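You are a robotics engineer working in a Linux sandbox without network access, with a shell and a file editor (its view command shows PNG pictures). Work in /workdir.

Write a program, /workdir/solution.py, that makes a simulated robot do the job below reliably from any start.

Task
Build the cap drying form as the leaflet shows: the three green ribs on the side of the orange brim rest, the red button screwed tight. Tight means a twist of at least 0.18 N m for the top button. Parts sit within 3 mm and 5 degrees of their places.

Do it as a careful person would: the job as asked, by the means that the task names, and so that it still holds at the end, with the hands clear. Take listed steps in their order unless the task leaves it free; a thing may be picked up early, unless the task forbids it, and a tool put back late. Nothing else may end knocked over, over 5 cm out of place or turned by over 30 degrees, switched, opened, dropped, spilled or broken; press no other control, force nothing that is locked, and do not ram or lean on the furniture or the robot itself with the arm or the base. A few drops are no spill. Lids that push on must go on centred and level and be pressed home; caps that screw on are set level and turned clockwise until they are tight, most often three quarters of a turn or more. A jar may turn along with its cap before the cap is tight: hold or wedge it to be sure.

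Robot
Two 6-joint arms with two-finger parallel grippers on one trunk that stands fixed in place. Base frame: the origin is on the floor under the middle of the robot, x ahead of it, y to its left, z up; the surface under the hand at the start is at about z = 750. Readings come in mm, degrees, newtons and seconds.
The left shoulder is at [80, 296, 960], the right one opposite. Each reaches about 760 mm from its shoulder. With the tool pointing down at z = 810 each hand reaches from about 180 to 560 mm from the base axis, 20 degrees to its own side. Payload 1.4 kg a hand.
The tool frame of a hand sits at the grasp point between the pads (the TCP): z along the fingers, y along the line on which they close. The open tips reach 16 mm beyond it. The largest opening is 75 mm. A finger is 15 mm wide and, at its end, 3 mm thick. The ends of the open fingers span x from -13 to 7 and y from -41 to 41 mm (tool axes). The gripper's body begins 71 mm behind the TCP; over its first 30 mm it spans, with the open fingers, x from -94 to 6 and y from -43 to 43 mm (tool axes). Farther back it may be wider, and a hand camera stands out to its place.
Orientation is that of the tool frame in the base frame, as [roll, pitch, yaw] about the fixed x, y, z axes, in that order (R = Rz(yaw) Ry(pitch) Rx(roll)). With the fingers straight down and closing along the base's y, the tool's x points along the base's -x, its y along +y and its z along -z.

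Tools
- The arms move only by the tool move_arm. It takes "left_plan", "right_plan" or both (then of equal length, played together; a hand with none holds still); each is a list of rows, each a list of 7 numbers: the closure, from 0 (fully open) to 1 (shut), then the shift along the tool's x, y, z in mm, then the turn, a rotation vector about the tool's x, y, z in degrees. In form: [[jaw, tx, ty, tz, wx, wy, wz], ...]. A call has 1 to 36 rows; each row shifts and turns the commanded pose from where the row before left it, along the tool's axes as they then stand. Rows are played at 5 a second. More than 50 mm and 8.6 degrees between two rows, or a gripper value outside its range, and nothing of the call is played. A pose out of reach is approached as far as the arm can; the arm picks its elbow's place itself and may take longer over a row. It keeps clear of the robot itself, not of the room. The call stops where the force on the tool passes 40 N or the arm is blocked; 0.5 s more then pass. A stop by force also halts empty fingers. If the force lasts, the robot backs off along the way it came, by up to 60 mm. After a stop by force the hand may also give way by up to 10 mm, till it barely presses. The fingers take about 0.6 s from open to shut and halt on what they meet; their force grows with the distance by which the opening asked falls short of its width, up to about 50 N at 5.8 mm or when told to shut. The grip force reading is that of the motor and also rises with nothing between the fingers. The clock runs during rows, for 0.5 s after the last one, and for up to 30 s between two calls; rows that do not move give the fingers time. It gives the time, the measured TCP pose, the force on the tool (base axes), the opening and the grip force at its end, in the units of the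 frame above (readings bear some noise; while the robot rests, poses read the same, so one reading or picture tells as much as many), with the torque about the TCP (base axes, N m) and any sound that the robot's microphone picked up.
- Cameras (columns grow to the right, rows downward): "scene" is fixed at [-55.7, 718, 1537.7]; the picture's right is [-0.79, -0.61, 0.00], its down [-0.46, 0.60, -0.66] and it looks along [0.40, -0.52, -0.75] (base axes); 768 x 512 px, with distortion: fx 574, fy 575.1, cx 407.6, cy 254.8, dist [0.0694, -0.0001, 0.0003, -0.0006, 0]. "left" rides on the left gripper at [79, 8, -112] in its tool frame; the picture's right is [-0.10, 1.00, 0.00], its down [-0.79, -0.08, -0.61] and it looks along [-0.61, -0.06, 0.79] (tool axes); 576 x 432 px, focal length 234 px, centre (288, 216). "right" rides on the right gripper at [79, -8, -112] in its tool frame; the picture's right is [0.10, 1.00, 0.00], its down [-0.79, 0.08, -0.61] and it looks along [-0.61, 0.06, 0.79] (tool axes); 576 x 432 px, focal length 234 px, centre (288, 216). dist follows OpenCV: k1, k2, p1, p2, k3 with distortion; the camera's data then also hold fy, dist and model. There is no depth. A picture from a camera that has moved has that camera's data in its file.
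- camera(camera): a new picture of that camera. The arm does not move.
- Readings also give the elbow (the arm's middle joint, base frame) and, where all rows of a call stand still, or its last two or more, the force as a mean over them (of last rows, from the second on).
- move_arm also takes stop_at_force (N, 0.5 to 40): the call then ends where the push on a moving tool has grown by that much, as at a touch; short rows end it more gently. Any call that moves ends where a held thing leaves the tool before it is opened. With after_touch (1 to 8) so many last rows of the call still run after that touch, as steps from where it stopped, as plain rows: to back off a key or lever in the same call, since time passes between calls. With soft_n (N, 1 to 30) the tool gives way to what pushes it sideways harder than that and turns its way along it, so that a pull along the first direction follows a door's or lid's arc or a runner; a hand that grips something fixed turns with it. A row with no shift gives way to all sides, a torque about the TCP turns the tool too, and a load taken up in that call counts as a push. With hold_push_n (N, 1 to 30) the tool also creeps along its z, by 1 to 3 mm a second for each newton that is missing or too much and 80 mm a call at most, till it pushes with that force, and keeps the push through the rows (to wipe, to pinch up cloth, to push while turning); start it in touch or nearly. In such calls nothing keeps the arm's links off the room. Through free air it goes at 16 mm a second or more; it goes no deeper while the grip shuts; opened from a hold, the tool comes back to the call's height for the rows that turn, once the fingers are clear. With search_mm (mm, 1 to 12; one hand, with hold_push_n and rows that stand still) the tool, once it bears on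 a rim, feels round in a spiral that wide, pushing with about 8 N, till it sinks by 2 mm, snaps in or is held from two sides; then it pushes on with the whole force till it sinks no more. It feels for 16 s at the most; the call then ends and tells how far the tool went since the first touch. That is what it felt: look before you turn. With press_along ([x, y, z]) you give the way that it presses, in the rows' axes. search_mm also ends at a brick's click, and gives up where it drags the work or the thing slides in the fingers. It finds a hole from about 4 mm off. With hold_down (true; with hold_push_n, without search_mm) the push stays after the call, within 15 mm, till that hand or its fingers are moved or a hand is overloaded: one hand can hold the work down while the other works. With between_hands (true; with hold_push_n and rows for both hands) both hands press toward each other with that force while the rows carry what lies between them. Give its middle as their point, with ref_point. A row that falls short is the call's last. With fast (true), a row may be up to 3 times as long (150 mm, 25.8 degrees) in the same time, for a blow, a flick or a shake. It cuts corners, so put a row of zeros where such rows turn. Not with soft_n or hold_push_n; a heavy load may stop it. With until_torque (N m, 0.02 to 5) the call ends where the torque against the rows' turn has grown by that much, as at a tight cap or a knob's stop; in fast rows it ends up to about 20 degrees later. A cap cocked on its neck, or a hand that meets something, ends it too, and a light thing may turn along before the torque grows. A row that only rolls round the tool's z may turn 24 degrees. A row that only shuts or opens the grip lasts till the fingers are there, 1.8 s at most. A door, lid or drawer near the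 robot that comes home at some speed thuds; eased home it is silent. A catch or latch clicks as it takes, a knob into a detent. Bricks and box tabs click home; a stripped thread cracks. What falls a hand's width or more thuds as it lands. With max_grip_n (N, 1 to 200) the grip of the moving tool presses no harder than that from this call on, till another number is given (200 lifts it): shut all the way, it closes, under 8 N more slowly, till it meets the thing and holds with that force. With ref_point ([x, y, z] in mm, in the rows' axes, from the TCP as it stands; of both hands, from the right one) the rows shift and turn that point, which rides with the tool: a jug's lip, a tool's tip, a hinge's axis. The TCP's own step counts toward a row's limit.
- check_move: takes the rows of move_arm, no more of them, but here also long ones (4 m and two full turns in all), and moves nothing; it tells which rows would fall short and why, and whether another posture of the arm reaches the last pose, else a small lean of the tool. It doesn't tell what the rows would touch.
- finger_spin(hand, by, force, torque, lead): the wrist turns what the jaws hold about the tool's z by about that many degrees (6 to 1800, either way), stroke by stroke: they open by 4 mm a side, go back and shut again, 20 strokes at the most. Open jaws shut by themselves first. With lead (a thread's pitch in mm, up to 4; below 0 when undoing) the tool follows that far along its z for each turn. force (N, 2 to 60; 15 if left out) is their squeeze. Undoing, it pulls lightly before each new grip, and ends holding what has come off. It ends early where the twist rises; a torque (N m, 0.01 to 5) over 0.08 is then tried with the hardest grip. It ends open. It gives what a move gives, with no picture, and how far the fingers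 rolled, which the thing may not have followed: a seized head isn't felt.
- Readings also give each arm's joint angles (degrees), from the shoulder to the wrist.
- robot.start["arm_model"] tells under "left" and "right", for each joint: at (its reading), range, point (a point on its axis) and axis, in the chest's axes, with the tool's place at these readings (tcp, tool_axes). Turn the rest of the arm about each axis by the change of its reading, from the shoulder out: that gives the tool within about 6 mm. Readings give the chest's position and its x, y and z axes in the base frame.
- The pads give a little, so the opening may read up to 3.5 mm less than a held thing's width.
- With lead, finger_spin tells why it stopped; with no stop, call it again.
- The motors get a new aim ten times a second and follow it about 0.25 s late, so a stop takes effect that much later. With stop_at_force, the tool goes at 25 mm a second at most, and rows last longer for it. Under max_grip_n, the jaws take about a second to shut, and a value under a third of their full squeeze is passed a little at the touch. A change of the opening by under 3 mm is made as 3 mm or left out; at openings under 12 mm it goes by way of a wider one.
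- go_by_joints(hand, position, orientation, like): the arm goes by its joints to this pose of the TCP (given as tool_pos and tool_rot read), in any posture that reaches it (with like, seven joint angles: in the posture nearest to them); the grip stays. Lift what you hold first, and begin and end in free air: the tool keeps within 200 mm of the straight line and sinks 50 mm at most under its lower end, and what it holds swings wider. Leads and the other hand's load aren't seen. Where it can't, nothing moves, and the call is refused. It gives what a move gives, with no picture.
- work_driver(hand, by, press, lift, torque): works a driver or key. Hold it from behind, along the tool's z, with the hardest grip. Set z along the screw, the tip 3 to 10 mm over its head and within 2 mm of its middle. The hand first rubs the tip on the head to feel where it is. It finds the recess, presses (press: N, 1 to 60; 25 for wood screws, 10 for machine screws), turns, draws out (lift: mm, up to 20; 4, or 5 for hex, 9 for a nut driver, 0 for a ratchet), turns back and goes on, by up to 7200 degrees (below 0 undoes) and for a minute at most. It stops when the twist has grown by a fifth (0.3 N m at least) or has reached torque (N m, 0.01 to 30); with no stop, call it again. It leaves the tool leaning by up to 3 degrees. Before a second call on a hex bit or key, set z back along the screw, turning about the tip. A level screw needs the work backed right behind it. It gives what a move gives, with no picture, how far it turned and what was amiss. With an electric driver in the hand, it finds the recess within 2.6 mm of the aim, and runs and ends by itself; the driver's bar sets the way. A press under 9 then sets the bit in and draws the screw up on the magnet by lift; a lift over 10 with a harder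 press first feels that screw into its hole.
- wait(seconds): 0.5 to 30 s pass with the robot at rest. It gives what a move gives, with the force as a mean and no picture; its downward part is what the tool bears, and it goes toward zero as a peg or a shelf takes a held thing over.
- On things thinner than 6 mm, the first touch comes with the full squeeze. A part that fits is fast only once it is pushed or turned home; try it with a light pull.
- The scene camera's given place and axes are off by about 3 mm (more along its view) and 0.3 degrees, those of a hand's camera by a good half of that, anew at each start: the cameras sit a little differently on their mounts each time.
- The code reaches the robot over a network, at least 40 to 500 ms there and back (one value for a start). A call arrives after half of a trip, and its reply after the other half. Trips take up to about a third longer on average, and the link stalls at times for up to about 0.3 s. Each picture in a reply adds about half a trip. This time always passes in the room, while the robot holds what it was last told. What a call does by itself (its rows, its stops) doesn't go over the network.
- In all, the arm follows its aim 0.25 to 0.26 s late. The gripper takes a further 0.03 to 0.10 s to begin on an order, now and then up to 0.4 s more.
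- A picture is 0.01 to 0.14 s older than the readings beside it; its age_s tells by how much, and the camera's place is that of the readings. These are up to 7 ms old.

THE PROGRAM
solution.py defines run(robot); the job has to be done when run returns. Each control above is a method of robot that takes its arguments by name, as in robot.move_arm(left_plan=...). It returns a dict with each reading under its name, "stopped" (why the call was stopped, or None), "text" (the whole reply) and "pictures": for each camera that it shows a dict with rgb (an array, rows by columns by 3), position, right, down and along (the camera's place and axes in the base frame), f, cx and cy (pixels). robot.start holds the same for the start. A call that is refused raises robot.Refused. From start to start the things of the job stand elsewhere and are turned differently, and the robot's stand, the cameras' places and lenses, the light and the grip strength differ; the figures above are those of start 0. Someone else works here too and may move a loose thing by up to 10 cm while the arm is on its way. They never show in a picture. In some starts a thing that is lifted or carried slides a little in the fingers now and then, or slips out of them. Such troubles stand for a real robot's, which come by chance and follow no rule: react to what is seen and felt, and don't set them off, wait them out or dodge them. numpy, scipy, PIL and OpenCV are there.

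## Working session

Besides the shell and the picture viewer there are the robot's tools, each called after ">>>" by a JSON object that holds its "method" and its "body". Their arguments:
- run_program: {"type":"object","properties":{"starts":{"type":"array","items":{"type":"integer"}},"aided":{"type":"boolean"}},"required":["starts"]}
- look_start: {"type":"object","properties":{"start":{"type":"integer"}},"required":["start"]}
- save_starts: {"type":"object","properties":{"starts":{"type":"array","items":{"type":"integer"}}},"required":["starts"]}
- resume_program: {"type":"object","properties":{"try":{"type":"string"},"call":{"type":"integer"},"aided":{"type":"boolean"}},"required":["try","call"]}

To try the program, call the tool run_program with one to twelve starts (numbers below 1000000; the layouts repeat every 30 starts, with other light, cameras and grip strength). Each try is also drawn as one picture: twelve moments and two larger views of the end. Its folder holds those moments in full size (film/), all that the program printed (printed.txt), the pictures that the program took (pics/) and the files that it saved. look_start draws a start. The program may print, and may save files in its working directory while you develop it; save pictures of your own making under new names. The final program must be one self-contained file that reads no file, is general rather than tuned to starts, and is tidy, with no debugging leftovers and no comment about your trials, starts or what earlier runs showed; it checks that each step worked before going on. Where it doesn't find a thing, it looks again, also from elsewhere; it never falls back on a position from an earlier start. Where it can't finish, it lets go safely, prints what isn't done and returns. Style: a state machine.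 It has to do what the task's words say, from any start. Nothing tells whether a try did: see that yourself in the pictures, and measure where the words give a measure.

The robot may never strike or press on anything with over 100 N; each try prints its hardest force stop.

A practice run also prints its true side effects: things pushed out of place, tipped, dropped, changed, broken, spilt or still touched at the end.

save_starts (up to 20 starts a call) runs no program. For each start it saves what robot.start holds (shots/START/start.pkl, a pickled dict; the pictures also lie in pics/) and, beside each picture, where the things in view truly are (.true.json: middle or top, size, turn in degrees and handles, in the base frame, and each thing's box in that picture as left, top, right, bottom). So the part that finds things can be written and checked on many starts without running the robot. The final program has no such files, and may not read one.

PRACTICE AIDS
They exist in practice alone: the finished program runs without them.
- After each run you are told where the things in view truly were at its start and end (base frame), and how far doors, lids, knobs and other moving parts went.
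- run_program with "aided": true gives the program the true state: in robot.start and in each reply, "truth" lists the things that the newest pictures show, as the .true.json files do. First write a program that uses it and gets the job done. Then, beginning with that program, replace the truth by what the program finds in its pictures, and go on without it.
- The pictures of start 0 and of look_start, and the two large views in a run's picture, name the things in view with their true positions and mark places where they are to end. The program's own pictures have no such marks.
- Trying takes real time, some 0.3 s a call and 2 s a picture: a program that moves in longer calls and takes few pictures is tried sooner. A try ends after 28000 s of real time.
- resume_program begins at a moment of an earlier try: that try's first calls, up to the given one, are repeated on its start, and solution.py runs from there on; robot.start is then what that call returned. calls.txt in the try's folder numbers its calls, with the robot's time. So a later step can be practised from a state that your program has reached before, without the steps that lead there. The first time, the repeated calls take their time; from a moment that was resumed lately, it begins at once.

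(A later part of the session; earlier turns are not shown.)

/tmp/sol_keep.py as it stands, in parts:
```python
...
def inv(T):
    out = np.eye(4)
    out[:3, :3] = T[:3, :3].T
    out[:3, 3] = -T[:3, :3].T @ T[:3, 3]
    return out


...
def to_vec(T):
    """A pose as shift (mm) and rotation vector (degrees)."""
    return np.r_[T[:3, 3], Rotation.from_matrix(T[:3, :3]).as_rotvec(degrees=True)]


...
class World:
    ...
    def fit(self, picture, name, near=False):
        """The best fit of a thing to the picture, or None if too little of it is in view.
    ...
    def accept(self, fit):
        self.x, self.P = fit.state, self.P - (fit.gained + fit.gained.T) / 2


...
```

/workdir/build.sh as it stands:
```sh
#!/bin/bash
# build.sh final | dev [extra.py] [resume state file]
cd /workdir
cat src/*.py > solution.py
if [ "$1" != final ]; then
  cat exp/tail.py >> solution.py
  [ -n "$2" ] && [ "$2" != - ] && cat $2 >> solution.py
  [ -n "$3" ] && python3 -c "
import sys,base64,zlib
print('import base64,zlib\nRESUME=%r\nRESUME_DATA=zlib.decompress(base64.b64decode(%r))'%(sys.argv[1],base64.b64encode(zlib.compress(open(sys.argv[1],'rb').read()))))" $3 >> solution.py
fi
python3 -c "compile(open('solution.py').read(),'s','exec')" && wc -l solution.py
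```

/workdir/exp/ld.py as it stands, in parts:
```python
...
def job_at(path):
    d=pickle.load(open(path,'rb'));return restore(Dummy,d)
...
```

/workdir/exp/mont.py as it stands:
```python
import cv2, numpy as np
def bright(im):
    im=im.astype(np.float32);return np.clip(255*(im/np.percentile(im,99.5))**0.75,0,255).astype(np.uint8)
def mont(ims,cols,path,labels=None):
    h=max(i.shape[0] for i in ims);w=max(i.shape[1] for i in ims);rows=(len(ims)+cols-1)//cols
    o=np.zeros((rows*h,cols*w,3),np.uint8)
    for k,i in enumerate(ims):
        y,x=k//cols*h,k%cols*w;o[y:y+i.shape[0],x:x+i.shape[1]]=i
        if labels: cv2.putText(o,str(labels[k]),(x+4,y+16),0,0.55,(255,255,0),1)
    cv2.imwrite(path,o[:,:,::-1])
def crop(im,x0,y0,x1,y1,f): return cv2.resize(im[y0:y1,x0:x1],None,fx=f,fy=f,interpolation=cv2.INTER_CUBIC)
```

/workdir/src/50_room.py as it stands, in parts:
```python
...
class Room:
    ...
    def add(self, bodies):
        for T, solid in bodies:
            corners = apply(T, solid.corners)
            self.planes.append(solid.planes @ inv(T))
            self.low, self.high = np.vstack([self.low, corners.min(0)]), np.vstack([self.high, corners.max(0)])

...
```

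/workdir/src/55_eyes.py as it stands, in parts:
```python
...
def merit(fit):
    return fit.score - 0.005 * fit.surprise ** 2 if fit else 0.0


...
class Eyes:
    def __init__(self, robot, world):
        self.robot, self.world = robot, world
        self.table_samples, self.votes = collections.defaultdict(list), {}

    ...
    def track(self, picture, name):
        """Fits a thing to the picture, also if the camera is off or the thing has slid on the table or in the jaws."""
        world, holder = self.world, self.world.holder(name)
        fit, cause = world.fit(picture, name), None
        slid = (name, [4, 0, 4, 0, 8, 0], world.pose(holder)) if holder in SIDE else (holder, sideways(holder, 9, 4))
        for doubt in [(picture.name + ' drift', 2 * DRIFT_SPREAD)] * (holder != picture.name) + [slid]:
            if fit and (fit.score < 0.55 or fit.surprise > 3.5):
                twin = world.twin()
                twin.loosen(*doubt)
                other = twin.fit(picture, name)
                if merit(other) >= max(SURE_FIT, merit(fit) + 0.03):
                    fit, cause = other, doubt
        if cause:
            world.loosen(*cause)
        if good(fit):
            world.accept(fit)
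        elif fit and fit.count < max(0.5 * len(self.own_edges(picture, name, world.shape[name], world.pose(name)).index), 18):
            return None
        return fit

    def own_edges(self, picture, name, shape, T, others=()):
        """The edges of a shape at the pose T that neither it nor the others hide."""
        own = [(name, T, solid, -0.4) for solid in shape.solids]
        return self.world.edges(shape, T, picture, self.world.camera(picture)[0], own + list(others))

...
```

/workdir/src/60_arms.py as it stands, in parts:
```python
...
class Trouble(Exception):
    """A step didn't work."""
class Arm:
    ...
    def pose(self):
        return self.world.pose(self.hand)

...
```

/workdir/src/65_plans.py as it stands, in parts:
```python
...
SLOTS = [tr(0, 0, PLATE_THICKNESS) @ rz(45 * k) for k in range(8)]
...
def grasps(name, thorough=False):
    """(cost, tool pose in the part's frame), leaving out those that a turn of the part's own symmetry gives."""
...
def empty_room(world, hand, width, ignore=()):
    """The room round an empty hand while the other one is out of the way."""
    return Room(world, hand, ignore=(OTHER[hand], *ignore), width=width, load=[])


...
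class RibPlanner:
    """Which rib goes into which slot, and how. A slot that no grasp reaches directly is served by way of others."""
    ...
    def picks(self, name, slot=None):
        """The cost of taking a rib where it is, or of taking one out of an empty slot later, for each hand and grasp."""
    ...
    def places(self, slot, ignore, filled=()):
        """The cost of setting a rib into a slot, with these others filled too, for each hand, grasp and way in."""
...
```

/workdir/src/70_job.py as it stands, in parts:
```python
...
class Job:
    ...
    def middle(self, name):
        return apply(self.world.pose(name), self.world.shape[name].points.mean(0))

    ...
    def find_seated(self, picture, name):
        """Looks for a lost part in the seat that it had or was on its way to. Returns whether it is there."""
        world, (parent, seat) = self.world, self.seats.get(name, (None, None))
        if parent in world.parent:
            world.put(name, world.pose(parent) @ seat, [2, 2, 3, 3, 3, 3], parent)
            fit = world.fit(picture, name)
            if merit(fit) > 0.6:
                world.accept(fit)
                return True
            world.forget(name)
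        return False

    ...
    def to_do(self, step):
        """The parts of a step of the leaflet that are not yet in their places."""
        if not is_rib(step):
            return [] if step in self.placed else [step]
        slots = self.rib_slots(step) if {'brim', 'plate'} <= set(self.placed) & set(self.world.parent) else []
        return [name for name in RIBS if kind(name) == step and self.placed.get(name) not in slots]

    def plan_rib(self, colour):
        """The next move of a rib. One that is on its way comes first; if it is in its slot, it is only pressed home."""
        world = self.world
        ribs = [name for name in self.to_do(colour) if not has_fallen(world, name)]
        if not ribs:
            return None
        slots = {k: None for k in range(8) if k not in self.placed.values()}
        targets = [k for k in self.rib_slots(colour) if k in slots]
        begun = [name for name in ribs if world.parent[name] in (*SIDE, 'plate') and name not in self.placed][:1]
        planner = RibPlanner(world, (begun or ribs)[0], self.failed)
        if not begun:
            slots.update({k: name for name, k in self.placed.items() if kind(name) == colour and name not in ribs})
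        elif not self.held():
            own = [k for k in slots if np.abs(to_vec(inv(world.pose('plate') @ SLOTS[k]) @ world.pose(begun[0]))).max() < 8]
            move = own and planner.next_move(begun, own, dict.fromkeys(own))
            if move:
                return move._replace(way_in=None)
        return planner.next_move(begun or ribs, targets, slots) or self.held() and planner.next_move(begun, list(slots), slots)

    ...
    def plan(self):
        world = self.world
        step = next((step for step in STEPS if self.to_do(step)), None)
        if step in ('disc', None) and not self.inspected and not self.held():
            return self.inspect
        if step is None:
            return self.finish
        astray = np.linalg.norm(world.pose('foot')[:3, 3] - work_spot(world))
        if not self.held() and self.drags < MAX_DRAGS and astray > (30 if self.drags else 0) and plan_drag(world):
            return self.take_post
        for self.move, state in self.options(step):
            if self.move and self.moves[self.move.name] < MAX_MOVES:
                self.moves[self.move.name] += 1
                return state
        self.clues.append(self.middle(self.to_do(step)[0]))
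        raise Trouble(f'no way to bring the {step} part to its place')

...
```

View /workdir/v/m.png

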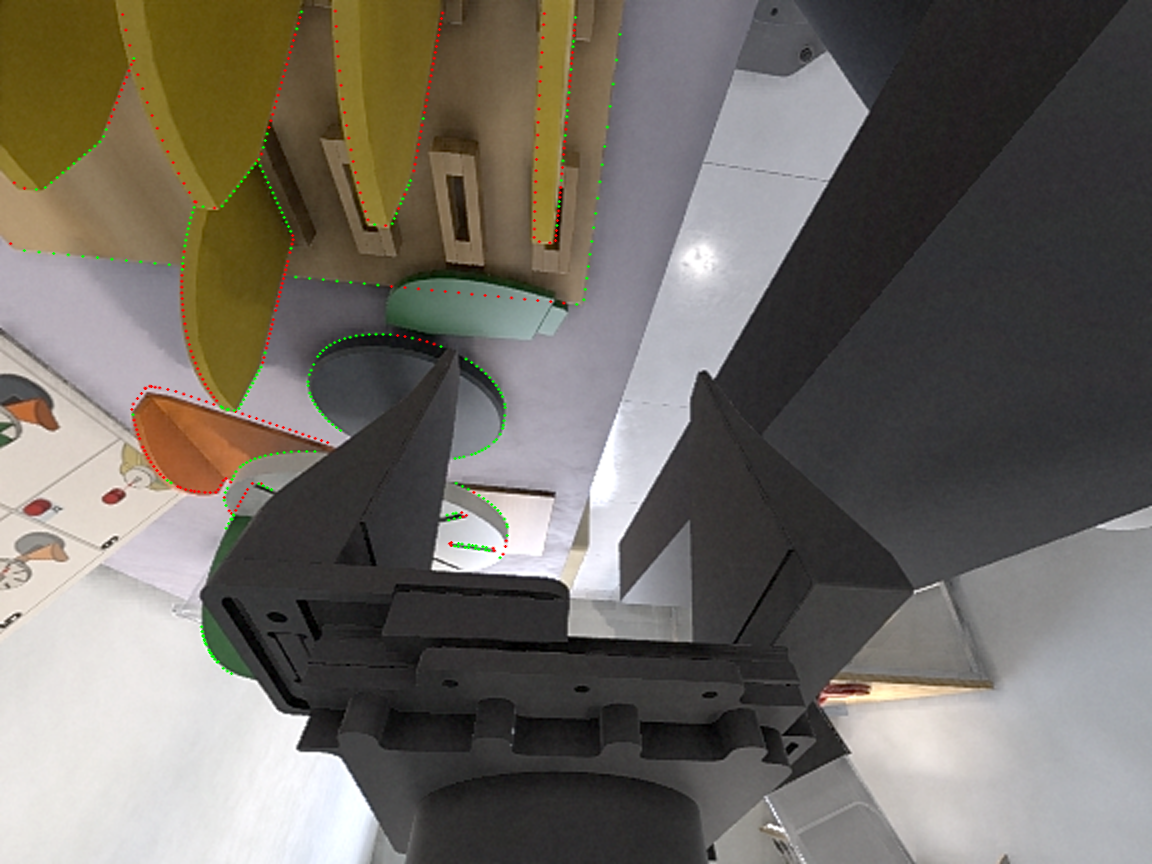

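```bash
cd /workdir && cat src/65_plans.py
```

```text
# ---------------------------------------------------------------- choosing hands and grasps

GRIP_WIDTH = {'foot': 12.0, 'sleeve': 27.8, 'brim': 29.4, 'collar': 32.0, 'plate': 29.2, 'green': 5.9, 'yellow': 5.9,
              'disc': 51.8, 'button': 27.6}
TIP_FLOOR = {'sleeve': 20.0, 'brim': 3.7, 'plate': PLATE_THICKNESS}
SLOTS = [tr(0, 0, PLATE_THICKNESS) @ rz(45 * k) for k in range(8)]
RIB_WAYS_IN = [tr(14, 0, 36), tr(8, 0, 22)]
MOVE_COST, CROWDING_COST, NO_WAY = 12.0, 15.0, 1000.0
GENTLE_FALLS = (70.0, 85.0)
TILTS, MORE_TILTS = [12, 20, 28, 36, 42, 48, 54, 62], [-32, -24, -16, -8, 0, 4, 8, 16, 24, 32]
# Places for setting a part down, in the rib board's frame: on the table on either side of it, on it, and on the plate board.
BOARD_PITCH = 470
PARKING_SPOTS = [spot for ranges in (((-132, -165, -200, -250, -300), (-60, -30, 0, 30, 60, 120), [0]),
                                     ((150, 190), (-130, -80), [0]), ((-60, 0, 60), (-60, 0, 60, 120), [8]),
                                     ((-410, -470, -530), (-100, -70), [8])) for spot in itertools.product(*ranges)]

# grasp: the tool in the part's frame; seat: the part's place on its parent; way_in: where it is brought to first,
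# from the seat; lift: how far over the seat it has to be let go; slot: a rib's slot.
Move = collections.namedtuple('Move', 'cost name hand grasp parent seat way_in lift slot', defaults=(0, None))
Grip = collections.namedtuple('Grip', 'cost hand grasp')


def cheapest(moves):
    return min((move for move in moves if move and move.cost < math.inf), key=lambda move: move.cost, default=None)


def wide_open(name):
    return min(GRIP_WIDTH[kind(name)] + (22 if is_rib(name) else 30), MAX_OPENING)


def rise(name):
    """How far over its grasp the open hand waits."""
    return 42 if is_rib(name) else 38


def grasps(name, thorough=False):
    """(cost, tool pose in the part's frame), leaving out those that a turn of the part's own symmetry gives."""
    if is_rib(name):
        return [(abs(tilt - 10) / 30 + z / 12 - 5, tool([x, 0, z], azimuth, tilt))
                for azimuth in (0, 180) for tilt in range(-20, 41, 10) for x, z in ((56, 60), (50, 74))]
    return [(up / 10, tool([-4 - min(tilt, 0) / 4, 0, TIP_FLOOR.get(name, 0) + 2.5 + up + unit(abs(tilt)) @ [16, 7, 0]], 0, tilt))
            for tilt in TILTS + MORE_TILTS * thorough for up in ((0, 11) if name == 'sleeve' else (0,))]


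def symmetries(name, step=20):
    return [rz(angle) for angle in range(0, 360, 360 if is_rib(name) else 90 if name in ('brim', 'plate') else step)]


def contortion(q):
    """How awkward a posture is; infinite near the ends of the arm's range."""
    margin = joint_margin(q)
    if margin < 5 or q[2] < 33 or abs(q[4] - 90) > 70:
        return math.inf
    return 10 / margin + 15 / (q[2] - 26) + ((q[4] - 90) / 60) ** 2


def strain(room, T, need=3.5):
    """How awkward a tool pose is for the arm; infinite if it can't be taken with this much room to spare."""
    if joint_margin(ik(room.hand, T)) < -4:
        return math.inf
    q = room.world.reading_for(room.hand, T)
    gap = room.gap(q, 25) if contortion(q) < math.inf else 0
    return math.inf if gap < need else 3 * need / gap + contortion(q)


def total_strain(room, poses):
    total = 0.0
    for T, need in poses:
        total += strain(room, T, need)
        if total == math.inf:
            break
    return total


def pick_strain(room, name, T, need=8):
    return total_strain(room, [(tr(0, 0, 3) @ T, min(need, 3.5)), (tr(0, 0, rise(name)) @ T, need)])


def empty_room(world, hand, width, ignore=()):
    """The room round an empty hand while the other one is out of the way."""
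    return Room(world, hand, ignore=(OTHER[hand], *ignore), width=width, load=[])


def lowest_lift(room, T, top):
    """How near to the tool pose T the hand can come down along the post."""
    lift = top
    while lift > 0 and strain(room, tr(0, 0, max(lift - 7, 0) + 3) @ T) < math.inf:
        lift = max(lift - 7, 0)
    return lift


def grip_key(name, hand, grasp):
    return name, hand, round(lean(grasp @ FLIP)), round(grasp[2, 3] / 10)


def grips(world, name, failed, thorough=False):
    """The ways to take a part where it lies, dearer for each time they have failed; or the way it is held."""
    source, found, (step, need) = world.pose(name), [], (10, 2) if thorough else (20, 8)
    if world.parent[name] in SIDE:
        return [Grip(0.0, world.parent[name], inv(source) @ world.pose(world.parent[name]))]
    for hand in SIDE:
        room = empty_room(world, hand, wide_open(name))
        for cost, grasp in grasps(name, thorough):
            cost += 4 * failed[grip_key(name, hand, grasp)]
            found.append(cheapest(Grip(cost + pick_strain(room, name, source @ S @ grasp, need), hand, S @ grasp)
                                  for S in symmetries(name, step)))
    return [grip for grip in found if grip]


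@functools.lru_cache(maxsize=None)
def body_of(name):
    return np.vstack([cloud_of(solid, 10) for solid in shape_of(name).solids])


def plan_stacking(world, name, ways, fall):
    """The best of these ways to bring a part onto the post, to be let go no higher than fall over its seat; or None."""
    foot, height, moves = world.pose('foot'), SEAT_HEIGHT[name], []
    around = empty_room(world, 'left', 0, [name] + [part for part in world.parent if world.holder(part) == 'foot'])
    rooms = {hand: empty_room(world, hand, GRIP_WIDTH[name], [name]) for hand in SIDE}
    way_in, entry = STUD_TOP + 18 - height, max(SHOULDER - height, 0)
    for (cost, hand, grasp), S in itertools.product(ways, symmetries(name)):
        seat = tr(0, 0, height) @ S
        T = foot @ seat @ grasp
        more = total_strain(rooms[hand], [(tr(0, 0, way_in) @ T, 8), (tr(0, 0, entry + 3) @ T, 3.5)])
        if more < math.inf and around.points_gap(apply(foot @ seat, body_of(name))) > 10:
            moves.append(Move(cost + more, name, hand, grasp, 'foot', seat, tr(0, 0, way_in), entry))
    best = None
    for move in sorted(moves, key=lambda move: move.cost):
        if best is None or move.cost < best.cost:
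            lift = lowest_lift(rooms[move.hand], foot @ move.seat @ move.grasp, move.lift)
            if lift <= fall and (best is None or move.cost + lift / 12 < best.cost):
                best = move._replace(cost=move.cost + lift / 12, lift=lift)
    return best


def gentle_falls(world, name):
    """Limits on the part's slide down the post that some grasp could keep to."""
    ways = [Grip(0.0, hand, grasp) for hand in SIDE for _, grasp in grasps(name)[::-1]]
    return [fall for fall in GENTLE_FALLS if any(plan_stacking(world, name, [way], fall) for way in ways)]


def plan_parking(world, name, ways, fall=None):
    """The best of these ways to set a part down on a free spot; with fall, one from which it can be stacked."""
    board, places = world.pose('board'), []
    around = empty_room(world, 'left', 0, [name, 'left'])
    around.floor = 0
    around.keep_above(BOARD_Z)
    for spot, S in itertools.product(PARKING_SPOTS, turns(name, 45)):
        points = apply(tr(spot) @ S, body_of(name))
        x, y = points[:, 0], points[:, 1]
        if spot[2]:
            level = abs(wrap(x.mean(), BOARD_PITCH)) < 70 and abs(y.mean()) < 125
        else:
            level = np.abs(wrap(x, BOARD_PITCH)).min() > 112 and y.min() > -170
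        if level and around.points_gap(apply(board, points)) > 25:
            places.append(tr(spot) @ S)
    rooms = {hand: empty_room(world, hand, wide_open(name), [name]) for hand in SIDE}
    spins = symmetries(name)[::2] if not PERIOD.get(name, 360) else [np.eye(4)]
    for place in sorted(places, key=lambda place: np.linalg.norm((board @ place)[:2, 3] - [440, 150])):
        move = cheapest(Move(cost + pick_strain(rooms[hand], name, board @ place @ S @ grasp), name, hand, grasp, 'board',
                             place @ S, tr(0, 0, rise(name))) for cost, hand, grasp in ways for S in spins)
        if move:
            twin = world.twin()
            twin.put(name, board @ move.seat, np.zeros(6))
            if fall is None or plan_stacking(twin, name, grips(twin, name, collections.Counter()), fall):
                return move
    return None


class RibPlanner:
    """Which rib goes into which slot, and how. A slot that no grasp reaches directly is served by way of others."""

    def __init__(self, world, name, failed):
        self.world, self.name, self.failed, self.grasps = world, name, failed, grasps(name)
        self.open_rooms = {hand: empty_room(world, hand, wide_open(name)) for hand in SIDE}
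        if world.parent[name] in SIDE:
            self.grasps.append((0.0, grips(world, name, failed)[0].grasp))

    def picks(self, name, slot=None):
        """The cost of taking a rib where it is, or of taking one out of an empty slot later, for each hand and grasp."""
        world = self.world
        if world.parent.get(name) in SIDE:
            return np.array([[math.inf] * (len(self.grasps) - 1) + [0 if hand == world.parent[name] else math.inf] for hand in SIDE])
        T = world.pose(name) if name else world.pose('plate') @ SLOTS[slot]
        return np.array([[cost + pick_strain(self.open_rooms[hand], self.name, T @ grasp) + 4 * self.failed[grip_key(name, hand, grasp)]
                          for cost, grasp in self.grasps] for hand in SIDE])

    def places(self, slot, ignore, filled=()):
        """The cost of setting a rib into a slot, with these others filled too, for each hand, grasp and way in."""
        plate = self.world.pose('plate')
        costs = []
        for hand in SIDE:
            room = empty_room(self.world, hand, 16, [ignore])
            room.add([(plate @ SLOTS[k], SHAPES['green'].solids[0]) for k in filled if k != slot])
            for _, grasp in self.grasps:
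                seated = strain(room, plate @ SLOTS[slot] @ grasp)
                costs.append([seated + (seated < math.inf and strain(room, plate @ SLOTS[slot] @ way @ grasp, 6) + 2 * k)
                              for k, way in enumerate(RIB_WAYS_IN)])
        return np.reshape(costs, (len(SIDE), len(self.grasps), -1))

    def move(self, name, picks, slot, places):
        costs = picks[..., None] + places
        hand, grasp, way = np.unravel_index(costs.argmin(), costs.shape)
        return Move(costs.min(), name, list(SIDE)[hand], self.grasps[grasp][1], 'plate', SLOTS[slot], RIB_WAYS_IN[way],
                    slot=slot)

    def next_move(self, ribs, targets, slots):
        """The next move of the best way to fill the target slots with these ribs, the hardest first; or None.
        Ways may lead through the slots given, each with the like rib that is in it and may move on, or with None."""
        nodes = [(name, None) for name in ribs] + [(name, slot) for slot, name in slots.items()]
        places = {slot: np.minimum(self.places(slot, name, targets), self.places(slot, name) + CROWDING_COST)
                  for slot, name in slots.items()}
        moves = [[self.move(node[0], picks, slot, places[slot]) for slot in slots]
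                 for node, picks in zip(nodes, itertools.starmap(self.picks, nodes))]
        graph = np.c_[np.full((len(nodes), len(ribs)), math.inf), [[move.cost + MOVE_COST for move in row] for row in moves]]
        lengths, before = dijkstra(graph, indices=range(len(ribs)), return_predecessors=True)
        ends = [nodes.index((None, slot)) for slot in targets]
        costs = np.minimum(lengths[:, ends], NO_WAY)
        for i, j in sorted(zip(*linear_sum_assignment(costs)), key=lambda pair: -costs[pair]):
            if costs[i, j] < NO_WAY:
                node = ends[j]
                while not nodes[before[i, node]][0]:
                    node = before[i, node]
                return moves[before[i, node]][node - len(ribs)]
        return None


FOOT_PULL, FOOT_DRAG = 11.0, 4.0  # newtons: upward, so that the foot slides without tipping, and along the way


def work_spot(world):
    """Where the foot should stand: between the boards, and so near that the hands reach all round the form."""
    spot = apply(world.pose('board'), [-235, -125, 0])
    spot[0] = max(spot[0], 300, arm_base('left')[0] + math.sqrt(max(320 ** 2 - (spot[1] - arm_base('left')[1]) ** 2, 0)))
    return np.r_[spot[:2], TABLE_Z]


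def plan_drag(world, hands=SIDE, square=False):
    """The best way to draw the foot to the work spot by its post; or None.
    With square, the jaws go onto the post's faces as they are believed to be turned."""
    foot, spot, options = world.pose('foot'), work_spot(world), []
    stack = [part for part in world.parent if world.holder(part) == 'foot']
    around = empty_room(world, 'left', 0, stack + ['left'])
    riders = [apply(inv(foot) @ world.pose(part), body_of(part)) for part in stack if part != 'foot']
    goals = [goal for goal in (tr(spot) @ rz(bearing('left', spot) + turn_) for turn_ in range(0, 360, 90))
             if all(around.points_gap(apply(blend(foot, goal, share), points)) > 10 for points in riders for share in (0.5, 1))]
    for hand in hands:
        room, moved = empty_room(world, hand, 45, ['foot']), empty_room(world, hand, 45, stack)
        ahead = bearing(hand, foot[:3, 3]) - yaw(foot)
        azimuths = range(0, 360, 90) if square else [ahead + turn_ for turn_ in (-20, 0, 20)]
        for azimuth, tilt in itertools.product(azimuths, (35, 45, 55)):
            grasp = rz(azimuth) @ tool([1, 0, STUD_TOP - 48 / unit(tilt)[0]], 0, tilt)
            cost = total_strain(room, [(foot @ grasp, 10), (foot @ grasp @ tr(0, 0, -60), 15)]) + (hand == 'right')
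            for goal in goals if cost < math.inf else []:
                more = total_strain(moved, [(tr(0, 0, 40) @ T @ grasp, 15) for T in (foot, goal)] + [(goal @ grasp, 15)])
                options.append(Move(cost + more + abs(wrap(yaw(goal) - yaw(foot))) / 20, 'foot', hand, grasp, None, goal, None))
    return cheapest(options)
```

```bash
cd /workdir && cat src/60_arms.py src/50_room.py src/25_robot_body.py
```

```text
# ---------------------------------------------------------------- moving the arms

STIFFNESS = np.array([80., 80, 80, 10, 10, 10])  # of the joints, N m a radian
PLAY = np.array([0.33, 0.6, 0.45, 0.55, 0.48, 0.36])  # how far friction holds a joint off its aim, degrees
TREMOR, DYING_TREMOR = 1.5, [1.5, 1.5, 1.5, 1.3, 1.1, 0.9, 0.7, 0.5, 0]
SIGNS = np.array(list(itertools.product((1, -1), repeat=6)))
MAX_OPENING = 75.0
PARKED = {hand: ik(hand, tool([250, 430 * side, 1050], 30 * side, 30)) for hand, side in SIDE.items()}


class Trouble(Exception):
    """A step didn't work."""


class Arm:
    """One arm. Keeps track of its aim, and of how far weight holds each joint off that aim."""

    def __init__(self, robot, world, hand):
        self.robot, self.world, self.hand, self.reply = robot, world, hand, robot.start
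        self.opening, self.bias = MAX_OPENING, np.zeros(6)
        self.resync()

    @property
    def joints(self):
        return self.world.joints[self.hand]

    @property
    def pose(self):
        return self.world.pose(self.hand)

    @property
    def twist(self):
        """The torque with which the hand is read to turn something clockwise about the vertical."""
        return self.reply[self.hand + '_torque'][2]

    def resync(self):
        self.aim, self.commanded = self.joints, fk(self.hand, self.joints)

    def take_in(self, reply):
        self.reply = reply
        self.world.follow(reply, self.hand)

    def anchor(self):
        """Makes the present pose the arm's aim. For free air only."""
        T = fk(self.hand, self.joints)
        try:
            reply = self.robot.go_by_joints(hand=self.hand, position=T[:3, 3].tolist(), orientation=Rotation.from_matrix(
                T[:3, :3]).as_euler('xyz', degrees=True).tolist())
        except self.robot.Refused:
            return
        self.resync()
        self.take_in(reply)

    def send(self, aims, **options):
        """Plays joint aims as rows. Returns why they were cut short, or None."""
        steps = [self.aim]
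        for aim in aims:
            last = steps[-1]
            step = to_vec(inv(fk(self.hand, last)) @ fk(self.hand, aim))
            n = int(max(np.linalg.norm(step[:3]) / 46, np.linalg.norm(step[3:]) / 8)) + 1
            steps += [last + (aim - last) * k / n for k in range(1, n + 1)]
        for first in range(1, len(steps), 36):
            rows, commanded = [], self.commanded
            for aim in steps[first:first + 36]:
                step = to_vec(inv(commanded) @ fk(self.hand, aim))
                step = np.r_[step[:3].round(1), step[3:].round(2)]  # as finely as the robot takes them
                rows.append([1 - self.opening / MAX_OPENING] + step.tolist())
                commanded = commanded @ from_vec(step)
            try:
                reply = self.robot.move_arm(**{self.hand + '_plan': rows}, **options)
            except self.robot.Refused as refusal:
                raise Trouble(f'a move was refused: {refusal}')
            self.aim, self.commanded = aim, commanded
            self.take_in(reply)
            if reply['stopped'] or 'out of reach' in reply['text']:
                self.resync()
                return reply['stopped'] or 'out of reach'
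        return None

    def follow(self, aims):
        stop = self.send(aims)
        if stop:
            raise Trouble(f'the {self.hand} arm was stopped: {stop}')

    def guide(self, path, trust=0.7, shaking=True):
        """Follows these readings. A tremor, on the way or only at its end, keeps the joints from sticking.
        By the share trust, what they miss in the end is put down to weight."""
        shifts = jacobian(self.hand, chain(self.hand, path[-1]))[:3] @ (SIGNS * PLAY).T
        tremor = PLAY * SIGNS[np.linalg.norm(shifts, axis=0).argmin()]
        sizes = [TREMOR * shaking] * len(path) + DYING_TREMOR
        self.follow([q + self.bias + size * (-1) ** k * tremor
                     for k, (size, q) in enumerate(itertools.zip_longest(sizes, path, fillvalue=path[-1]))])
        self.bias = np.clip(self.bias + trust * (self.aim - self.joints - self.bias), -4, 4)

    def relax(self):
        """Stops pressing on what the hand touches."""
        self.guide([self.joints], trust=0)

    def lead(self, q, force):
        """How far the joints' aims have to be ahead of the readings q for the tool to exert this force."""
        return np.degrees(np.degrees(jacobian(self.hand, chain(self.hand, q))[:3].T) @ force / 1000 / STIFFNESS)

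    def readings(self, poses):
        """The joint readings for these true poses of the tool."""
        path = [self.world.reading_for(self.hand, T) for T in poses]
        if min(map(joint_margin, path)) < 1:
            raise Trouble(f'a pose is beyond the reach of the {self.hand} arm')
        return path

    def line(self, goal, step, start=None):
        """Readings along the straight way to this true pose of the tool, from where it is aimed."""
        start = self.world.true_tool(self.hand, self.aim - self.bias) if start is None else start
        move = to_vec(inv(start) @ goal)
        n = int(max(np.linalg.norm(move[:3]), 3 * np.linalg.norm(move[3:])) / step) + 1
        return self.readings([blend(start, goal, k / n) for k in range(1, n + 1)])

    def slide(self, goal, step=5.0, trust=0.7):
        self.guide(self.line(goal, step), trust)

    def travel(self, goal):
        """Goes to these joint readings through free room, the more slowly the nearer it is to anything."""
        room = Room(self.world, self.hand)
        legs = [room.path(self.joints, goal)]
        if not all(legs):
            legs = [room.path(self.joints, PARKED[self.hand]), room.path(PARKED[self.hand], goal)]
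        if not all(legs):
            raise Trouble(f'no free way for the {self.hand} arm')
        path, rows, last = sum(legs, []), [], fk(self.hand, self.joints)
        for q, ahead in zip(path, path[1:]):
            step, pace = to_vec(inv(last) @ fk(self.hand, ahead)), np.clip(room.gap(q) / 60, 0.25, 1)
            if max(np.linalg.norm(step[:3]) / 38, np.linalg.norm(step[3:]) / 7) > pace:
                last = fk(self.hand, q)
                rows.append(q)
        self.guide(rows + [goal], 0.9, shaking=False)

    def travel_to(self, T):
        self.travel(self.readings([T])[0])

    def park(self):
        if np.abs(self.joints - PARKED[self.hand]).max() > 4:
            self.travel(PARKED[self.hand])

    def jaws(self, opening, **options):
        """Opens or shuts the jaws where the arm stands. Returns the opening then read."""
        self.opening = float(np.clip(opening, 0, MAX_OPENING))
        self.send([self.aim] * 2, **options)
        return self.world.width[self.hand]

# ---------------------------------------------------------------- free room and paths

# Room that belongs to the leaflet, the cap box and the cleaning things, in the rib board's frame.
KEEP_OUT = [Solid(np.vstack([box(-620, 0, 190, 500, 0, 1), box(-620, 0, 270, 500, 329, 330)])),
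            Solid(box(-1000, -650, -40, 500, 0, 110)), Solid(box(125, 700, 40, 500, 0, 40)),
            Solid(box(290, 700, 40, 500, 0, 80)), Solid(box(100, 700, 330, 600, 0, 300))]
UNKNOWN = Solid(box(230, 900, -600, 900, TABLE_Z, TABLE_Z + STUD_TOP))
TRAVEL_GAP = 28


@functools.lru_cache(maxsize=None)
def cloud_of(solid, step):
    return solid.cloud(step)


class Room:
    """What one arm, with what it carries, has to keep clear of."""

    def __init__(self, world, hand, ignore=(), width=None, load=None):
        self.world, self.hand = world, hand
        bodies = [(T, solid) for name, T, solid, _ in world.occluders()
                  if name not in ignore and world.holder(name) != hand]
        if 'board' in world.parent:
            bodies += [(world.pose('board'), solid) for solid in KEEP_OUT]
        if 'board' not in world.parent or 'foot' not in world.parent:
            bodies.append((np.eye(4), UNKNOWN))
        self.floor = TABLE_Z
        self.planes, self.low, self.high = [], np.zeros((0, 3)), np.zeros((0, 3))
        self.add(bodies)
        self.links = [(k, cloud_of(solid, 30 if k == 1 else 9)) for k, solid in LINKS]
        if load is None:
            load = [(name, inv(world.pose(hand)) @ world.pose(name)) for name in world.parent
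                    if world.parent[name] == hand and name not in ignore]
        self.equip(world.width[hand] if width is None else width, load)

    def add(self, bodies):
        for T, solid in bodies:
            corners = apply(T, solid.corners)
            self.planes.append(solid.planes @ inv(T))
            self.low, self.high = np.vstack([self.low, corners.min(0)]), np.vstack([self.high, corners.max(0)])

    def keep_above(self, height):
        """Leaves out all that lies lower than this."""
        keep = self.high[:, 2] > height + 4
        self.planes, self.low, self.high = list(itertools.compress(self.planes, keep)), self.low[keep], self.high[keep]

    def equip(self, width, load=()):
        """Sets the opening of the jaws, and the things in them as (name, pose in the tool's frame)."""
        parts = hand_solids(self.hand, width) + [(T, solid) for name, T in load for solid in shape_of(name).solids]
        self.cloud = np.vstack([apply(T, cloud_of(solid, 10)) for T, solid in parts])

    def points_gap(self, points, enough=60):
        gap = min(enough, points[:, 2].min() - self.floor)
        apart = np.maximum(self.low - points.max(0), points.min(0) - self.high).max(1)
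        for k in np.argsort(apart):
            if apart[k] >= gap:
                break
            reach = max(gap, 0)
            near = points[((points > self.low[k] - reach) & (points < self.high[k] + reach)).all(1)]
            if len(near):
                gap = min(gap, (near @ self.planes[k][:, :3].T + self.planes[k][:, 3]).max(1).min())
        return gap

    def tool_gap(self, T, enough=60):
        points = apply(T, self.cloud)
        off = points - arm_base(self.hand)
        own_base = np.maximum(np.hypot(off[:, 0], off[:, 1]) - BASE_RADIUS, off[:, 2] - BASE_HEIGHT).min()
        return self.points_gap(points, min(enough, own_base))

    def gap(self, q, enough=60):
        """The least distance from everything at these joint readings."""
        if joint_margin(q) < 0:
            return -99.0
        frames = self.world.true_chain(self.hand, q)
        gap = self.tool_gap(self.world.true_tool(self.hand, q), enough)
        for k, cloud in self.links:
            gap = self.points_gap(apply(frames[k], cloud), gap)
        return gap

    def between(self, a, b):
        """Joint readings on the way from a to b, close enough together for checking."""
        n = int(np.abs((b - a) * [1, 1, 1, 0.6, 0.5, 0.4]).max() / 1.5) + 1
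        return [a + (b - a) * k / n for k in range(1, n + 1)]

    def path(self, start, goal):
        """Joint readings, closely spaced, that lead from start to goal well clear of everything; or None."""
        ends = [(fk(self.hand, q), self.gap(q)) for q in (start, goal)]

        def clear(q):
            T = fk(self.hand, q)
            need = min([wanted] + [min(gap - 2, wanted / 2) + slope * np.linalg.norm(T[:3, 3] - E[:3, 3])
                                   for E, gap in ends])
            return self.gap(q, need) >= need

        random = np.random.default_rng(0)
        for wanted, slope, count in ((TRAVEL_GAP, 0.2, 0), (20, 0.12, 60), (13, 0.05, 160)):
            nodes = [start, goal] + [q for q in self.waypoints(ends, count, random) if clear(q)]
            cost = np.linalg.norm((np.array(nodes)[:, None] - nodes) * [1, 1, 1, 0.6, 0.5, 0.4], axis=2) + 3
            checked = set()
            for _ in range(150):
                before = dijkstra(cost, indices=1, return_predecessors=True)[1]
                if before[0] < 0:
                    break
                route = [0]
                while route[-1] != 1:
                    route.append(before[route[-1]])
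                legs = list(zip(route, route[1:]))
                for i, j in (leg for leg in legs if leg not in checked):
                    steps = self.between(nodes[i], nodes[j])
                    if not all(clear(q) for q in steps[::4] + steps):
                        cost[i, j] = cost[j, i] = 0
                        break
                    checked.add((i, j))
                else:
                    return [q for i, j in legs for q in self.between(nodes[i], nodes[j])]
        return None

    def waypoints(self, ends, count, random):
        poses = []
        for T, _ in ends:
            for rise in (35, 80, 140, 200):
                poses += [tr(0, 0, rise) @ T @ ry(-tilt) for tilt in (0, 15, 30)]
            poses += [tr(0, 0, 0.5 * back) @ T @ tr(0, 0, -back) for back in (30, 70)]
            poses += [tr(50 * unit(angle) + [0, 0, 15]) @ T for angle in range(0, 360, 90)]
        for turn_ in range(-20, 71, 15):
            azimuth = -SIDE[self.hand] * turn_
            poses += [tool(arm_base(self.hand) + reach * unit(azimuth) + [0, 0, rise], azimuth, 35)
                      for reach in (300, 420) for rise in (60, 150)]
        for _ in range(count):
            poses.append(ends[random.integers(2)][0] @ from_vec(random.normal(0, [70, 70, 70, 20, 20, 30])))
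        return [q for q in (ik(self.hand, T) for T in poses) if joint_margin(q) > 2]


def finger_solids(side):
    tip = [[7, 0, 16], [-5, 0, 16], [7, 3, 16], [-5, 3, 16], [-44, 0, -35], [-44, 0, -68], [8, 0, -68],
           [-44, 15, -35], [-44, 22, -68], [8, 24, -68], [8, 24, -58]]
    heel = [[x, y, z] for x, z in ((-44, -35), (-44, -68), (-96, -56), (-96, -68)) for y in (0, 15 if z > -40 else 21)]
    return [Solid(np.array(corners) * [1., side, 1]) for corners in (tip, heel)]


FINGERS = {side: finger_solids(side) for side in (1, -1)}
PALM = [Solid(box(-96, 8, -46, 46, -90, -61)), Solid(rod(31, -200, -90, 12) + [-44, 0, 0]),
        Solid(box(-96, -70, -18, 18, -120, -90))]
CAMERA = [Solid(apply(tr(88, 0, -124) @ ry(-37.6), box(-15, 15, -15, 15, -15, 15))),
          Solid(box(-16, 85, -6, 6, -132, -118))]
LINKS = [(1, Solid(box(-32, 32, -36, 36, -30, 290))),
         (2, Solid(np.vstack([box(-40, 50, -40, 40, -30, 90), box(200, 280, -32, 32, 25, 95)]))),
         (3, Solid(box(-35, 85, -32, 32, -105, 25)))]
SHELF = Solid(box(-80, 163, -425, 425, 812, 862))
BASE_RADIUS, BASE_HEIGHT = 68.0, 110.0


def hand_solids(hand, width):
    """(place in the tool's frame, solid) of the fingers, the palm and the camera."""
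    return ([(tr(0, side * width / 2, 0), solid) for side in FINGERS for solid in FINGERS[side]]
            + [(np.eye(4), solid) for solid in PALM] + [(tr(0, 8 * SIDE[hand], 0), solid) for solid in CAMERA])
```

```bash
cd /workdir && export OMP_NUM_THREADS=1 OPENBLAS_NUM_THREADS=1 && cat > exp/t28.py <<'EOF'
exec(open('/workdir/exp/ld.py').read())
j=job_at('runs/022_start42/st/0256.pkl');w=j.world
print(to_vec(inv(w.pose('plate')@SLOTS[7])@w.pose('green 1')))
pl=RibPlanner(w,'green 1',j.failed)
print(pl.picks('green 1'));print(pl.places(7,None).min(2));print(pl.places(7,'green 1').min(2))
EOF
python3 exp/t28.py
```

```text
[-2.21 -0.36  4.33 -5.86  1.81 -2.51]
[[inf inf inf inf inf inf inf inf inf inf inf inf inf inf inf inf inf inf inf inf inf inf inf inf inf inf inf inf]
 [inf inf inf inf inf inf inf inf inf inf inf inf inf inf inf inf inf inf inf inf inf inf inf inf inf inf inf inf]]
[[inf inf inf inf inf inf inf inf inf inf inf inf inf inf inf inf inf inf inf inf inf inf inf inf inf inf inf inf]
 [inf inf inf inf inf inf inf inf inf inf inf inf inf inf inf inf inf inf inf inf inf inf inf inf inf inf inf inf]]
[[ inf  inf  inf  inf 3.89 4.78 3.24 3.48 3.87 3.73  inf  inf  inf  inf  inf  inf  inf  inf  inf  inf  inf  inf  inf  inf  inf  inf  inf  inf]
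 [ inf  inf  inf  inf  inf  inf  inf  inf  inf  inf  inf  inf  inf  inf  inf  inf  inf  inf  inf  inf  inf  inf  inf  inf  inf  inf  inf  inf]]
```

```bash
cd /workdir && python3 - <<'EOF'
import re
p='src/70_job.py';s=open(p).read()
s=s.replace("""            if merit(fit) > 0.6:
                world.accept(fit)""","""            if merit(fit) > 0.6 and self.eyes.mostly_seen(picture, name, fit):
                world.accept(fit)""")
s=s.replace("""        planner = RibPlanner(world, (begun or ribs)[0], self.failed)
""","""        planner = RibPlanner(world, (begun or ribs)[0], self.failed, begun)
""")
s=s.replace("""        self.clues.append(self.middle(self.to_do(step)[0]))
        raise Trouble(f'no way""","""        name = min(self.to_do(step), key=lambda name: world.parent[name] == 'board')
        self.clues.append(self.middle(name))
        self.doubted.add(name)
        raise Trouble(f'no way""")
open(p,'w').write(s)
p='src/55_eyes.py';s=open(p).read()
s=s.replace("""        elif fit and fit.count < max(0.5 * len(self.own_edges(picture, name, world.shape[name], world.pose(name)).index), 18):
            return None
        return fit
""","""        elif fit and not self.mostly_seen(picture, name, fit):
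            return None
        return fit

    def mostly_seen(self, picture, name, fit):
        world = self.world
        return fit.count >= max(0.5 * len(self.own_edges(picture, name, world.shape[name], world.pose(name)).index), 18)
""")
open(p,'w').write(s)
p='src/65_plans.py';s=open(p).read()
s=s.replace("""    def __init__(self, world, name, failed):
        self.world, self.name, self.failed, self.grasps = world, name, failed, grasps(name)
""","""    def __init__(self, world, name, failed, moving=()):
        self.world, self.name, self.failed, self.moving, self.grasps = world, name, failed, moving, grasps(name)
""")
s=s.replace("room = empty_room(self.world, hand, 16, [ignore])","room = empty_room(self.world, hand, 16, [ignore, *self.moving])")
open(p,'w').write(s)
EOF
./build.sh dev - runs/020_start42/st/0242.pkl
```

```text
2810 solution.py
```

>>> {"method": "resume_program", "body": {"try": "020_start42", "call": 242, "aided": true}}

```text
start 42: the program ran to its end; ended at 2574 s after 748 calls; force stops 1, the hardest at 40 N; side effects: none; picture: runs/023_start42/film.png
truly, at the start (base frame, mm): form foot middle [373.0, 254.0, 864.0], turned 91.0 degrees; long sleeve middle [479.0, 85.0, 783.0], turned -131.0 degrees; brim rest middle [311.0, 442.0, 775.0], turned -180.0 degrees; short collar middle [554.0, 100.0, 766.0], turned -109.0 degrees; band plate middle [470.0, 505.0, 776.0], turned -90.0 degrees; crown disc middle [485.0, 1.0, 763.0], turned -24.0 degrees; green rib middle [267.0, 85.0, 811.0], turned -88.0 degrees; green rib middle [312.0, 87.0, 811.0], turned -88.0 degrees; green rib middle [357.0, 89.0, 811.0], turned -88.0 degrees; yellow rib middle [402.0, 90.0, 811.0], turned -88.0 degrees; yellow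 rib middle [271.0, -14.0, 811.0], turned -88.0 degrees; yellow rib middle [316.0, -13.0, 811.0], turned -88.0 degrees; yellow rib middle [361.0, -11.0, 811.0], turned -88.0 degrees; yellow rib middle [406.0, -10.0, 811.0], turned -88.0 degrees; top button middle [556.0, -1.0, 767.0], turned -175.0 degrees; rib board middle [411.0, 39.0, 760.0], turned -88.0 degrees
truly, at the end (base frame, mm): form foot middle [378.0, 318.0, 864.0], turned 97.0 degrees; brim rest middle [439.0, 325.0, 833.0], turned 97.0 degrees; band plate middle [378.0, 318.0, 872.0], turned -83.0 degrees; crown disc middle [378.0, 317.0, 964.0], turned -4.0 degrees; green rib middle [420.0, 285.0, 906.0], turned -38.0 degrees; green rib middle [411.0, 359.0, 906.0], turned 53.0 degrees; green rib middle [431.0, 324.0, 906.0], turned 7.0 degrees; yellow rib middle [346.0, 276.0, 907.0], turned -128.0 degrees; yellow rib middle [326.0, 311.0, 907.0], turned -173.0 degrees; yellow rib middle [337.0, 350.0, 906.0], turned 142.0 degrees; yellow rib middle [385.0, 266.0, 906.0], turned -83.0 degrees; yellow rib middle [372.0, 370.0, 906.0], turned 98.0 degrees; top button middle [378.0, 318.0, 978.0], turned -161.0 degrees; plate board middle [401.0, 505.0, 754.0], turned -90.0 degrees; lint roller middle [515.0, -408.0, 776.0], turned 82.0 degrees; lint roller roll middle [522.0, -357.0, 776.0], turned to 0.0 degrees (shut 0.0, open 360.0)
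truly, parts that move: lint roller roll turns from 0 (shut) to 360 (open) degrees: 0 at the start, 0 to 0 on the way, 0 at the end
262 survey: the left arm was stopped: out of reach
295 rescue: the green 1 is not where it was
The form is built.
end at call 990 clock 2573.4 cpu 102
```

```bash
cd /workdir && grep -n "STATE\|TROUBLE\|views\|TEXT\|REFUSED" runs/023_start42/log.txt | head -90
```

```text
1: 242     0 === STATE recover green 1 left tilt10 lift0 slot7 cost7.2 cpu0
3: 243   697 === STATE survey green 1 left tilt10 lift0 slot7 cost7.2 cpu0
10: 246   712 === STATE seek_rib green 1 left tilt10 lift0 slot7 cost7.2 cpu1
17: 250   730   views 1 0.70 [349. 165. 824.] nz 0.57 [0.96 7.   1.76 4.88 0.75 4.99]
35: 261   785 === STATE survey green 1 left tilt10 lift0 slot7 cost7.2 cpu12
36: 262   787   TEXT move_arm None left hand out of reach, approached as far as the arm can: row 2 (row 2: joint 4 at its end (1 is at the shoulder); short by 27.0 mm and 6.0 degrees) | left joints allow a turn about the tool's z of: [10.0, -30.0]
38: 262   787 TROUBLE the left arm was stopped: out of reach
39: 262   787 === STATE recover green 1 left tilt10 lift0 slot7 cost7.2 cpu12
40: 262   787 === STATE survey green 1 left tilt10 lift0 slot7 cost7.2 cpu12
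58: 271   822 === STATE seek_rib green 1 left tilt10 lift0 slot7 cost7.2 cpu18
81: 284   882   views 4 0.72 [385. 266. 869.] nz 1.00 [1.03 1.1  1.32 0.43 0.32 0.88]
82: 284   882 === STATE survey green 1 left tilt10 lift0 slot7 cost7.2 cpu33
83: 284   882 === STATE plan green 1 left tilt10 lift0 slot7 cost7.2 cpu33
84: 284   882 === STATE rescue green 1 left tilt48 lift0 slotNone cost22.7 cpu34
94: 295   916   TEXT move_arm stopped in row 1 (left hand): the force on the tool passed its limit at 40 N (the readings are from after the stop); the commanded pose is now the measured one left joints allow a turn about the tool's z of: [140.0, -110.0] | stops so far: 1, the hardest at 40 N | stopped in row 1 (left hand): the force on the tool passed its limit at 40 N (the readings are from after the stop); the commanded pose is now the measured one
96: 295   916 TROUBLE the green 1 is not where it was
97: 295   916 === STATE recover green 1 left tilt48 lift0 slotNone cost22.7 cpu34
100: 297   921 === STATE survey green 1 left tilt48 lift0 slotNone cost22.7 cpu34
112: 301   933 === STATE seek_rib green 1 left tilt48 lift0 slotNone cost22.7 cpu35
124: 306   955   views 2 0.59 [431. 280. 854.] nz -0.51 [3.46 2.66 2.7  1.7  2.71 0.89]
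131: 310   976   views 3 0.78 [430. 256. 868.] nz 1.00 [0.97 0.65 1.08 0.25 0.38 0.37]
132: 310   976 === STATE survey green 1 left tilt48 lift0 slotNone cost22.7 cpu46
133: 310   976 === STATE plan green 1 left tilt48 lift0 slotNone cost22.7 cpu46
134: 310   976 === STATE rescue green 1 left tilt90 lift0 slotNone cost19.8 cpu47
144: 319  1005 === STATE check_hold green 1 left tilt90 lift0 slotNone cost19.8 cpu48
146: 320  1005 === STATE plan green 1 left tilt90 lift0 slotNone cost19.8 cpu48
147: 320  1005 === STATE offer green 1 right tilt120 lift0 slotNone cost114.2 cpu48
150: 323  1016 === STATE take_over green 1 right tilt120 lift0 slotNone cost114.2 cpu48
161: 333  1041 === STATE check_hold green 1 right tilt120 lift0 slotNone cost114.2 cpu49
163: 334  1041 === STATE plan green 1 right tilt120 lift0 slotNone cost114.2 cpu49
164: 334  1041 === STATE offer green 1 left tilt0 lift0 slotNone cost14.5 cpu51
168: 337  1058 === STATE take_over green 1 left tilt0 lift0 slotNone cost14.5 cpu51
181: 350  1092 === STATE check_hold green 1 left tilt0 lift0 slotNone cost14.5 cpu52
183: 351  1092 === STATE plan green 1 left tilt0 lift0 slotNone cost14.5 cpu52
184: 351  1092 === STATE carry green 1 left tilt2 lift0 slot7 cost4.7 cpu53
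188: 355  1112 === STATE align green 1 left tilt2 lift0 slot7 cost4.7 cpu54
199: 366  1131 === STATE insert green 1 left tilt2 lift0 slot7 cost4.7 cpu55
202: 368  1139 === STATE lower green 1 left tilt2 lift0 slot7 cost4.7 cpu55
204: 369  1142 === STATE release green 1 left tilt2 lift0 slot7 cost4.7 cpu55
209: 374  1160 === STATE verify green 1 left tilt2 lift0 slot7 cost4.7 cpu56
213: 378  1172 === STATE plan green 1 left tilt2 lift0 slot7 cost4.7 cpu57
214: 378  1172 === STATE pick yellow 3 left tilt0 lift0 slot5 cost8.3 cpu58
224: 388  1200 === STATE carry yellow 3 left tilt0 lift0 slot5 cost8.3 cpu58
227: 390  1208 === STATE align yellow 3 left tilt0 lift0 slot5 cost8.3 cpu59
235: 397  1220 === STATE insert yellow 3 left tilt0 lift0 slot5 cost8.3 cpu59
238: 399  1227 === STATE lower yellow 3 left tilt0 lift0 slot5 cost8.3 cpu59
240: 400  1230 === STATE release yellow 3 left tilt0 lift0 slot5 cost8.3 cpu59
244: 403  1238 === STATE verify yellow 3 left tilt0 lift0 slot5 cost8.3 cpu59
248: 407  1251 === STATE plan yellow 3 left tilt0 lift0 slot5 cost8.3 cpu60
249: 407  1251 === STATE pick yellow 3 left tilt30 lift0 slot3 cost8.5 cpu61
259: 417  1281 === STATE carry yellow 3 left tilt30 lift0 slot3 cost8.5 cpu62
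262: 420  1292 === STATE align yellow 3 left tilt30 lift0 slot3 cost8.5 cpu63
276: 434  1316 === STATE insert yellow 3 left tilt30 lift0 slot3 cost8.5 cpu64
279: 436  1324 === STATE lower yellow 3 left tilt30 lift0 slot3 cost8.5 cpu64
281: 437  1328 === STATE release yellow 3 left tilt30 lift0 slot3 cost8.5 cpu64
286: 442  1346 === STATE verify yellow 3 left tilt30 lift0 slot3 cost8.5 cpu64
290: 446  1357 === STATE plan yellow 3 left tilt30 lift0 slot3 cost8.5 cpu65
291: 446  1357 === STATE pick yellow 2 left tilt0 lift0 slot5 cost8.4 cpu66
303: 458  1389 === STATE carry yellow 2 left tilt0 lift0 slot5 cost8.4 cpu67
306: 460  1397 === STATE align yellow 2 left tilt0 lift0 slot5 cost8.4 cpu67
312: 465  1404 === STATE insert yellow 2 left tilt0 lift0 slot5 cost8.4 cpu67
315: 467  1412 === STATE lower yellow 2 left tilt0 lift0 slot5 cost8.4 cpu68
317: 468  1415 === STATE release yellow 2 left tilt0 lift0 slot5 cost8.4 cpu68
321: 471  1423 === STATE verify yellow 2 left tilt0 lift0 slot5 cost8.4 cpu68
325: 475  1435 === STATE plan yellow 2 left tilt0 lift0 slot5 cost8.4 cpu68
326: 475  1435 === STATE pick yellow 2 left tilt30 lift0 slot4 cost8.0 cpu69
336: 485  1464 === STATE carry yellow 2 left tilt30 lift0 slot4 cost8.0 cpu70
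339: 487  1471 === STATE align yellow 2 left tilt30 lift0 slot4 cost8.0 cpu70
350: 498  1491 === STATE insert yellow 2 left tilt30 lift0 slot4 cost8.0 cpu71
353: 500  1499 === STATE lower yellow 2 left tilt30 lift0 slot4 cost8.0 cpu71
355: 501  1502 === STATE release yellow 2 left tilt30 lift0 slot4 cost8.0 cpu71
360: 506  1520 === STATE verify yellow 2 left tilt30 lift0 slot4 cost8.0 cpu72
364: 510  1531 === STATE plan yellow 2 left tilt30 lift0 slot4 cost8.0 cpu72
365: 510  1531 === STATE pick yellow 1 left tilt0 lift0 slot5 cost8.6 cpu73
375: 519  1555 === STATE carry yellow 1 left tilt0 lift0 slot5 cost8.6 cpu74
378: 521  1561 === STATE align yellow 1 left tilt0 lift0 slot5 cost8.6 cpu74
382: 524  1566 === STATE insert yellow 1 left tilt0 lift0 slot5 cost8.6 cpu74
385: 526  1573 === STATE lower yellow 1 left tilt0 lift0 slot5 cost8.6 cpu74
387: 527  1576 === STATE release yellow 1 left tilt0 lift0 slot5 cost8.6 cpu74
391: 530  1584 === STATE verify yellow 1 left tilt0 lift0 slot5 cost8.6 cpu74
395: 534  1597 === STATE plan yellow 1 left tilt0 lift0 slot5 cost8.6 cpu75
396: 534  1597 === STATE pick yellow 5 left tilt10 lift0 slot2 cost8.3 cpu76
408: 546  1628 === STATE carry yellow 5 left tilt10 lift0 slot2 cost8.3 cpu77
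411: 549  1642 === STATE align yellow 5 left tilt10 lift0 slot2 cost8.3 cpu78
419: 556  1654 === STATE insert yellow 5 left tilt10 lift0 slot2 cost8.3 cpu78
422: 558  1661 === STATE lower yellow 5 left tilt10 lift0 slot2 cost8.3 cpu78
424: 559  1664 === STATE release yellow 5 left tilt10 lift0 slot2 cost8.3 cpu78
428: 562  1672 === STATE verify yellow 5 left tilt10 lift0 slot2 cost8.3 cpu78
432: 565  1681 === STATE plan yellow 5 left tilt10 lift0 slot2 cost8.3 cpu79
433: 565  1681 === STATE pick yellow 4 left tilt10 lift0 slot6 cost7.8 cpu80
```

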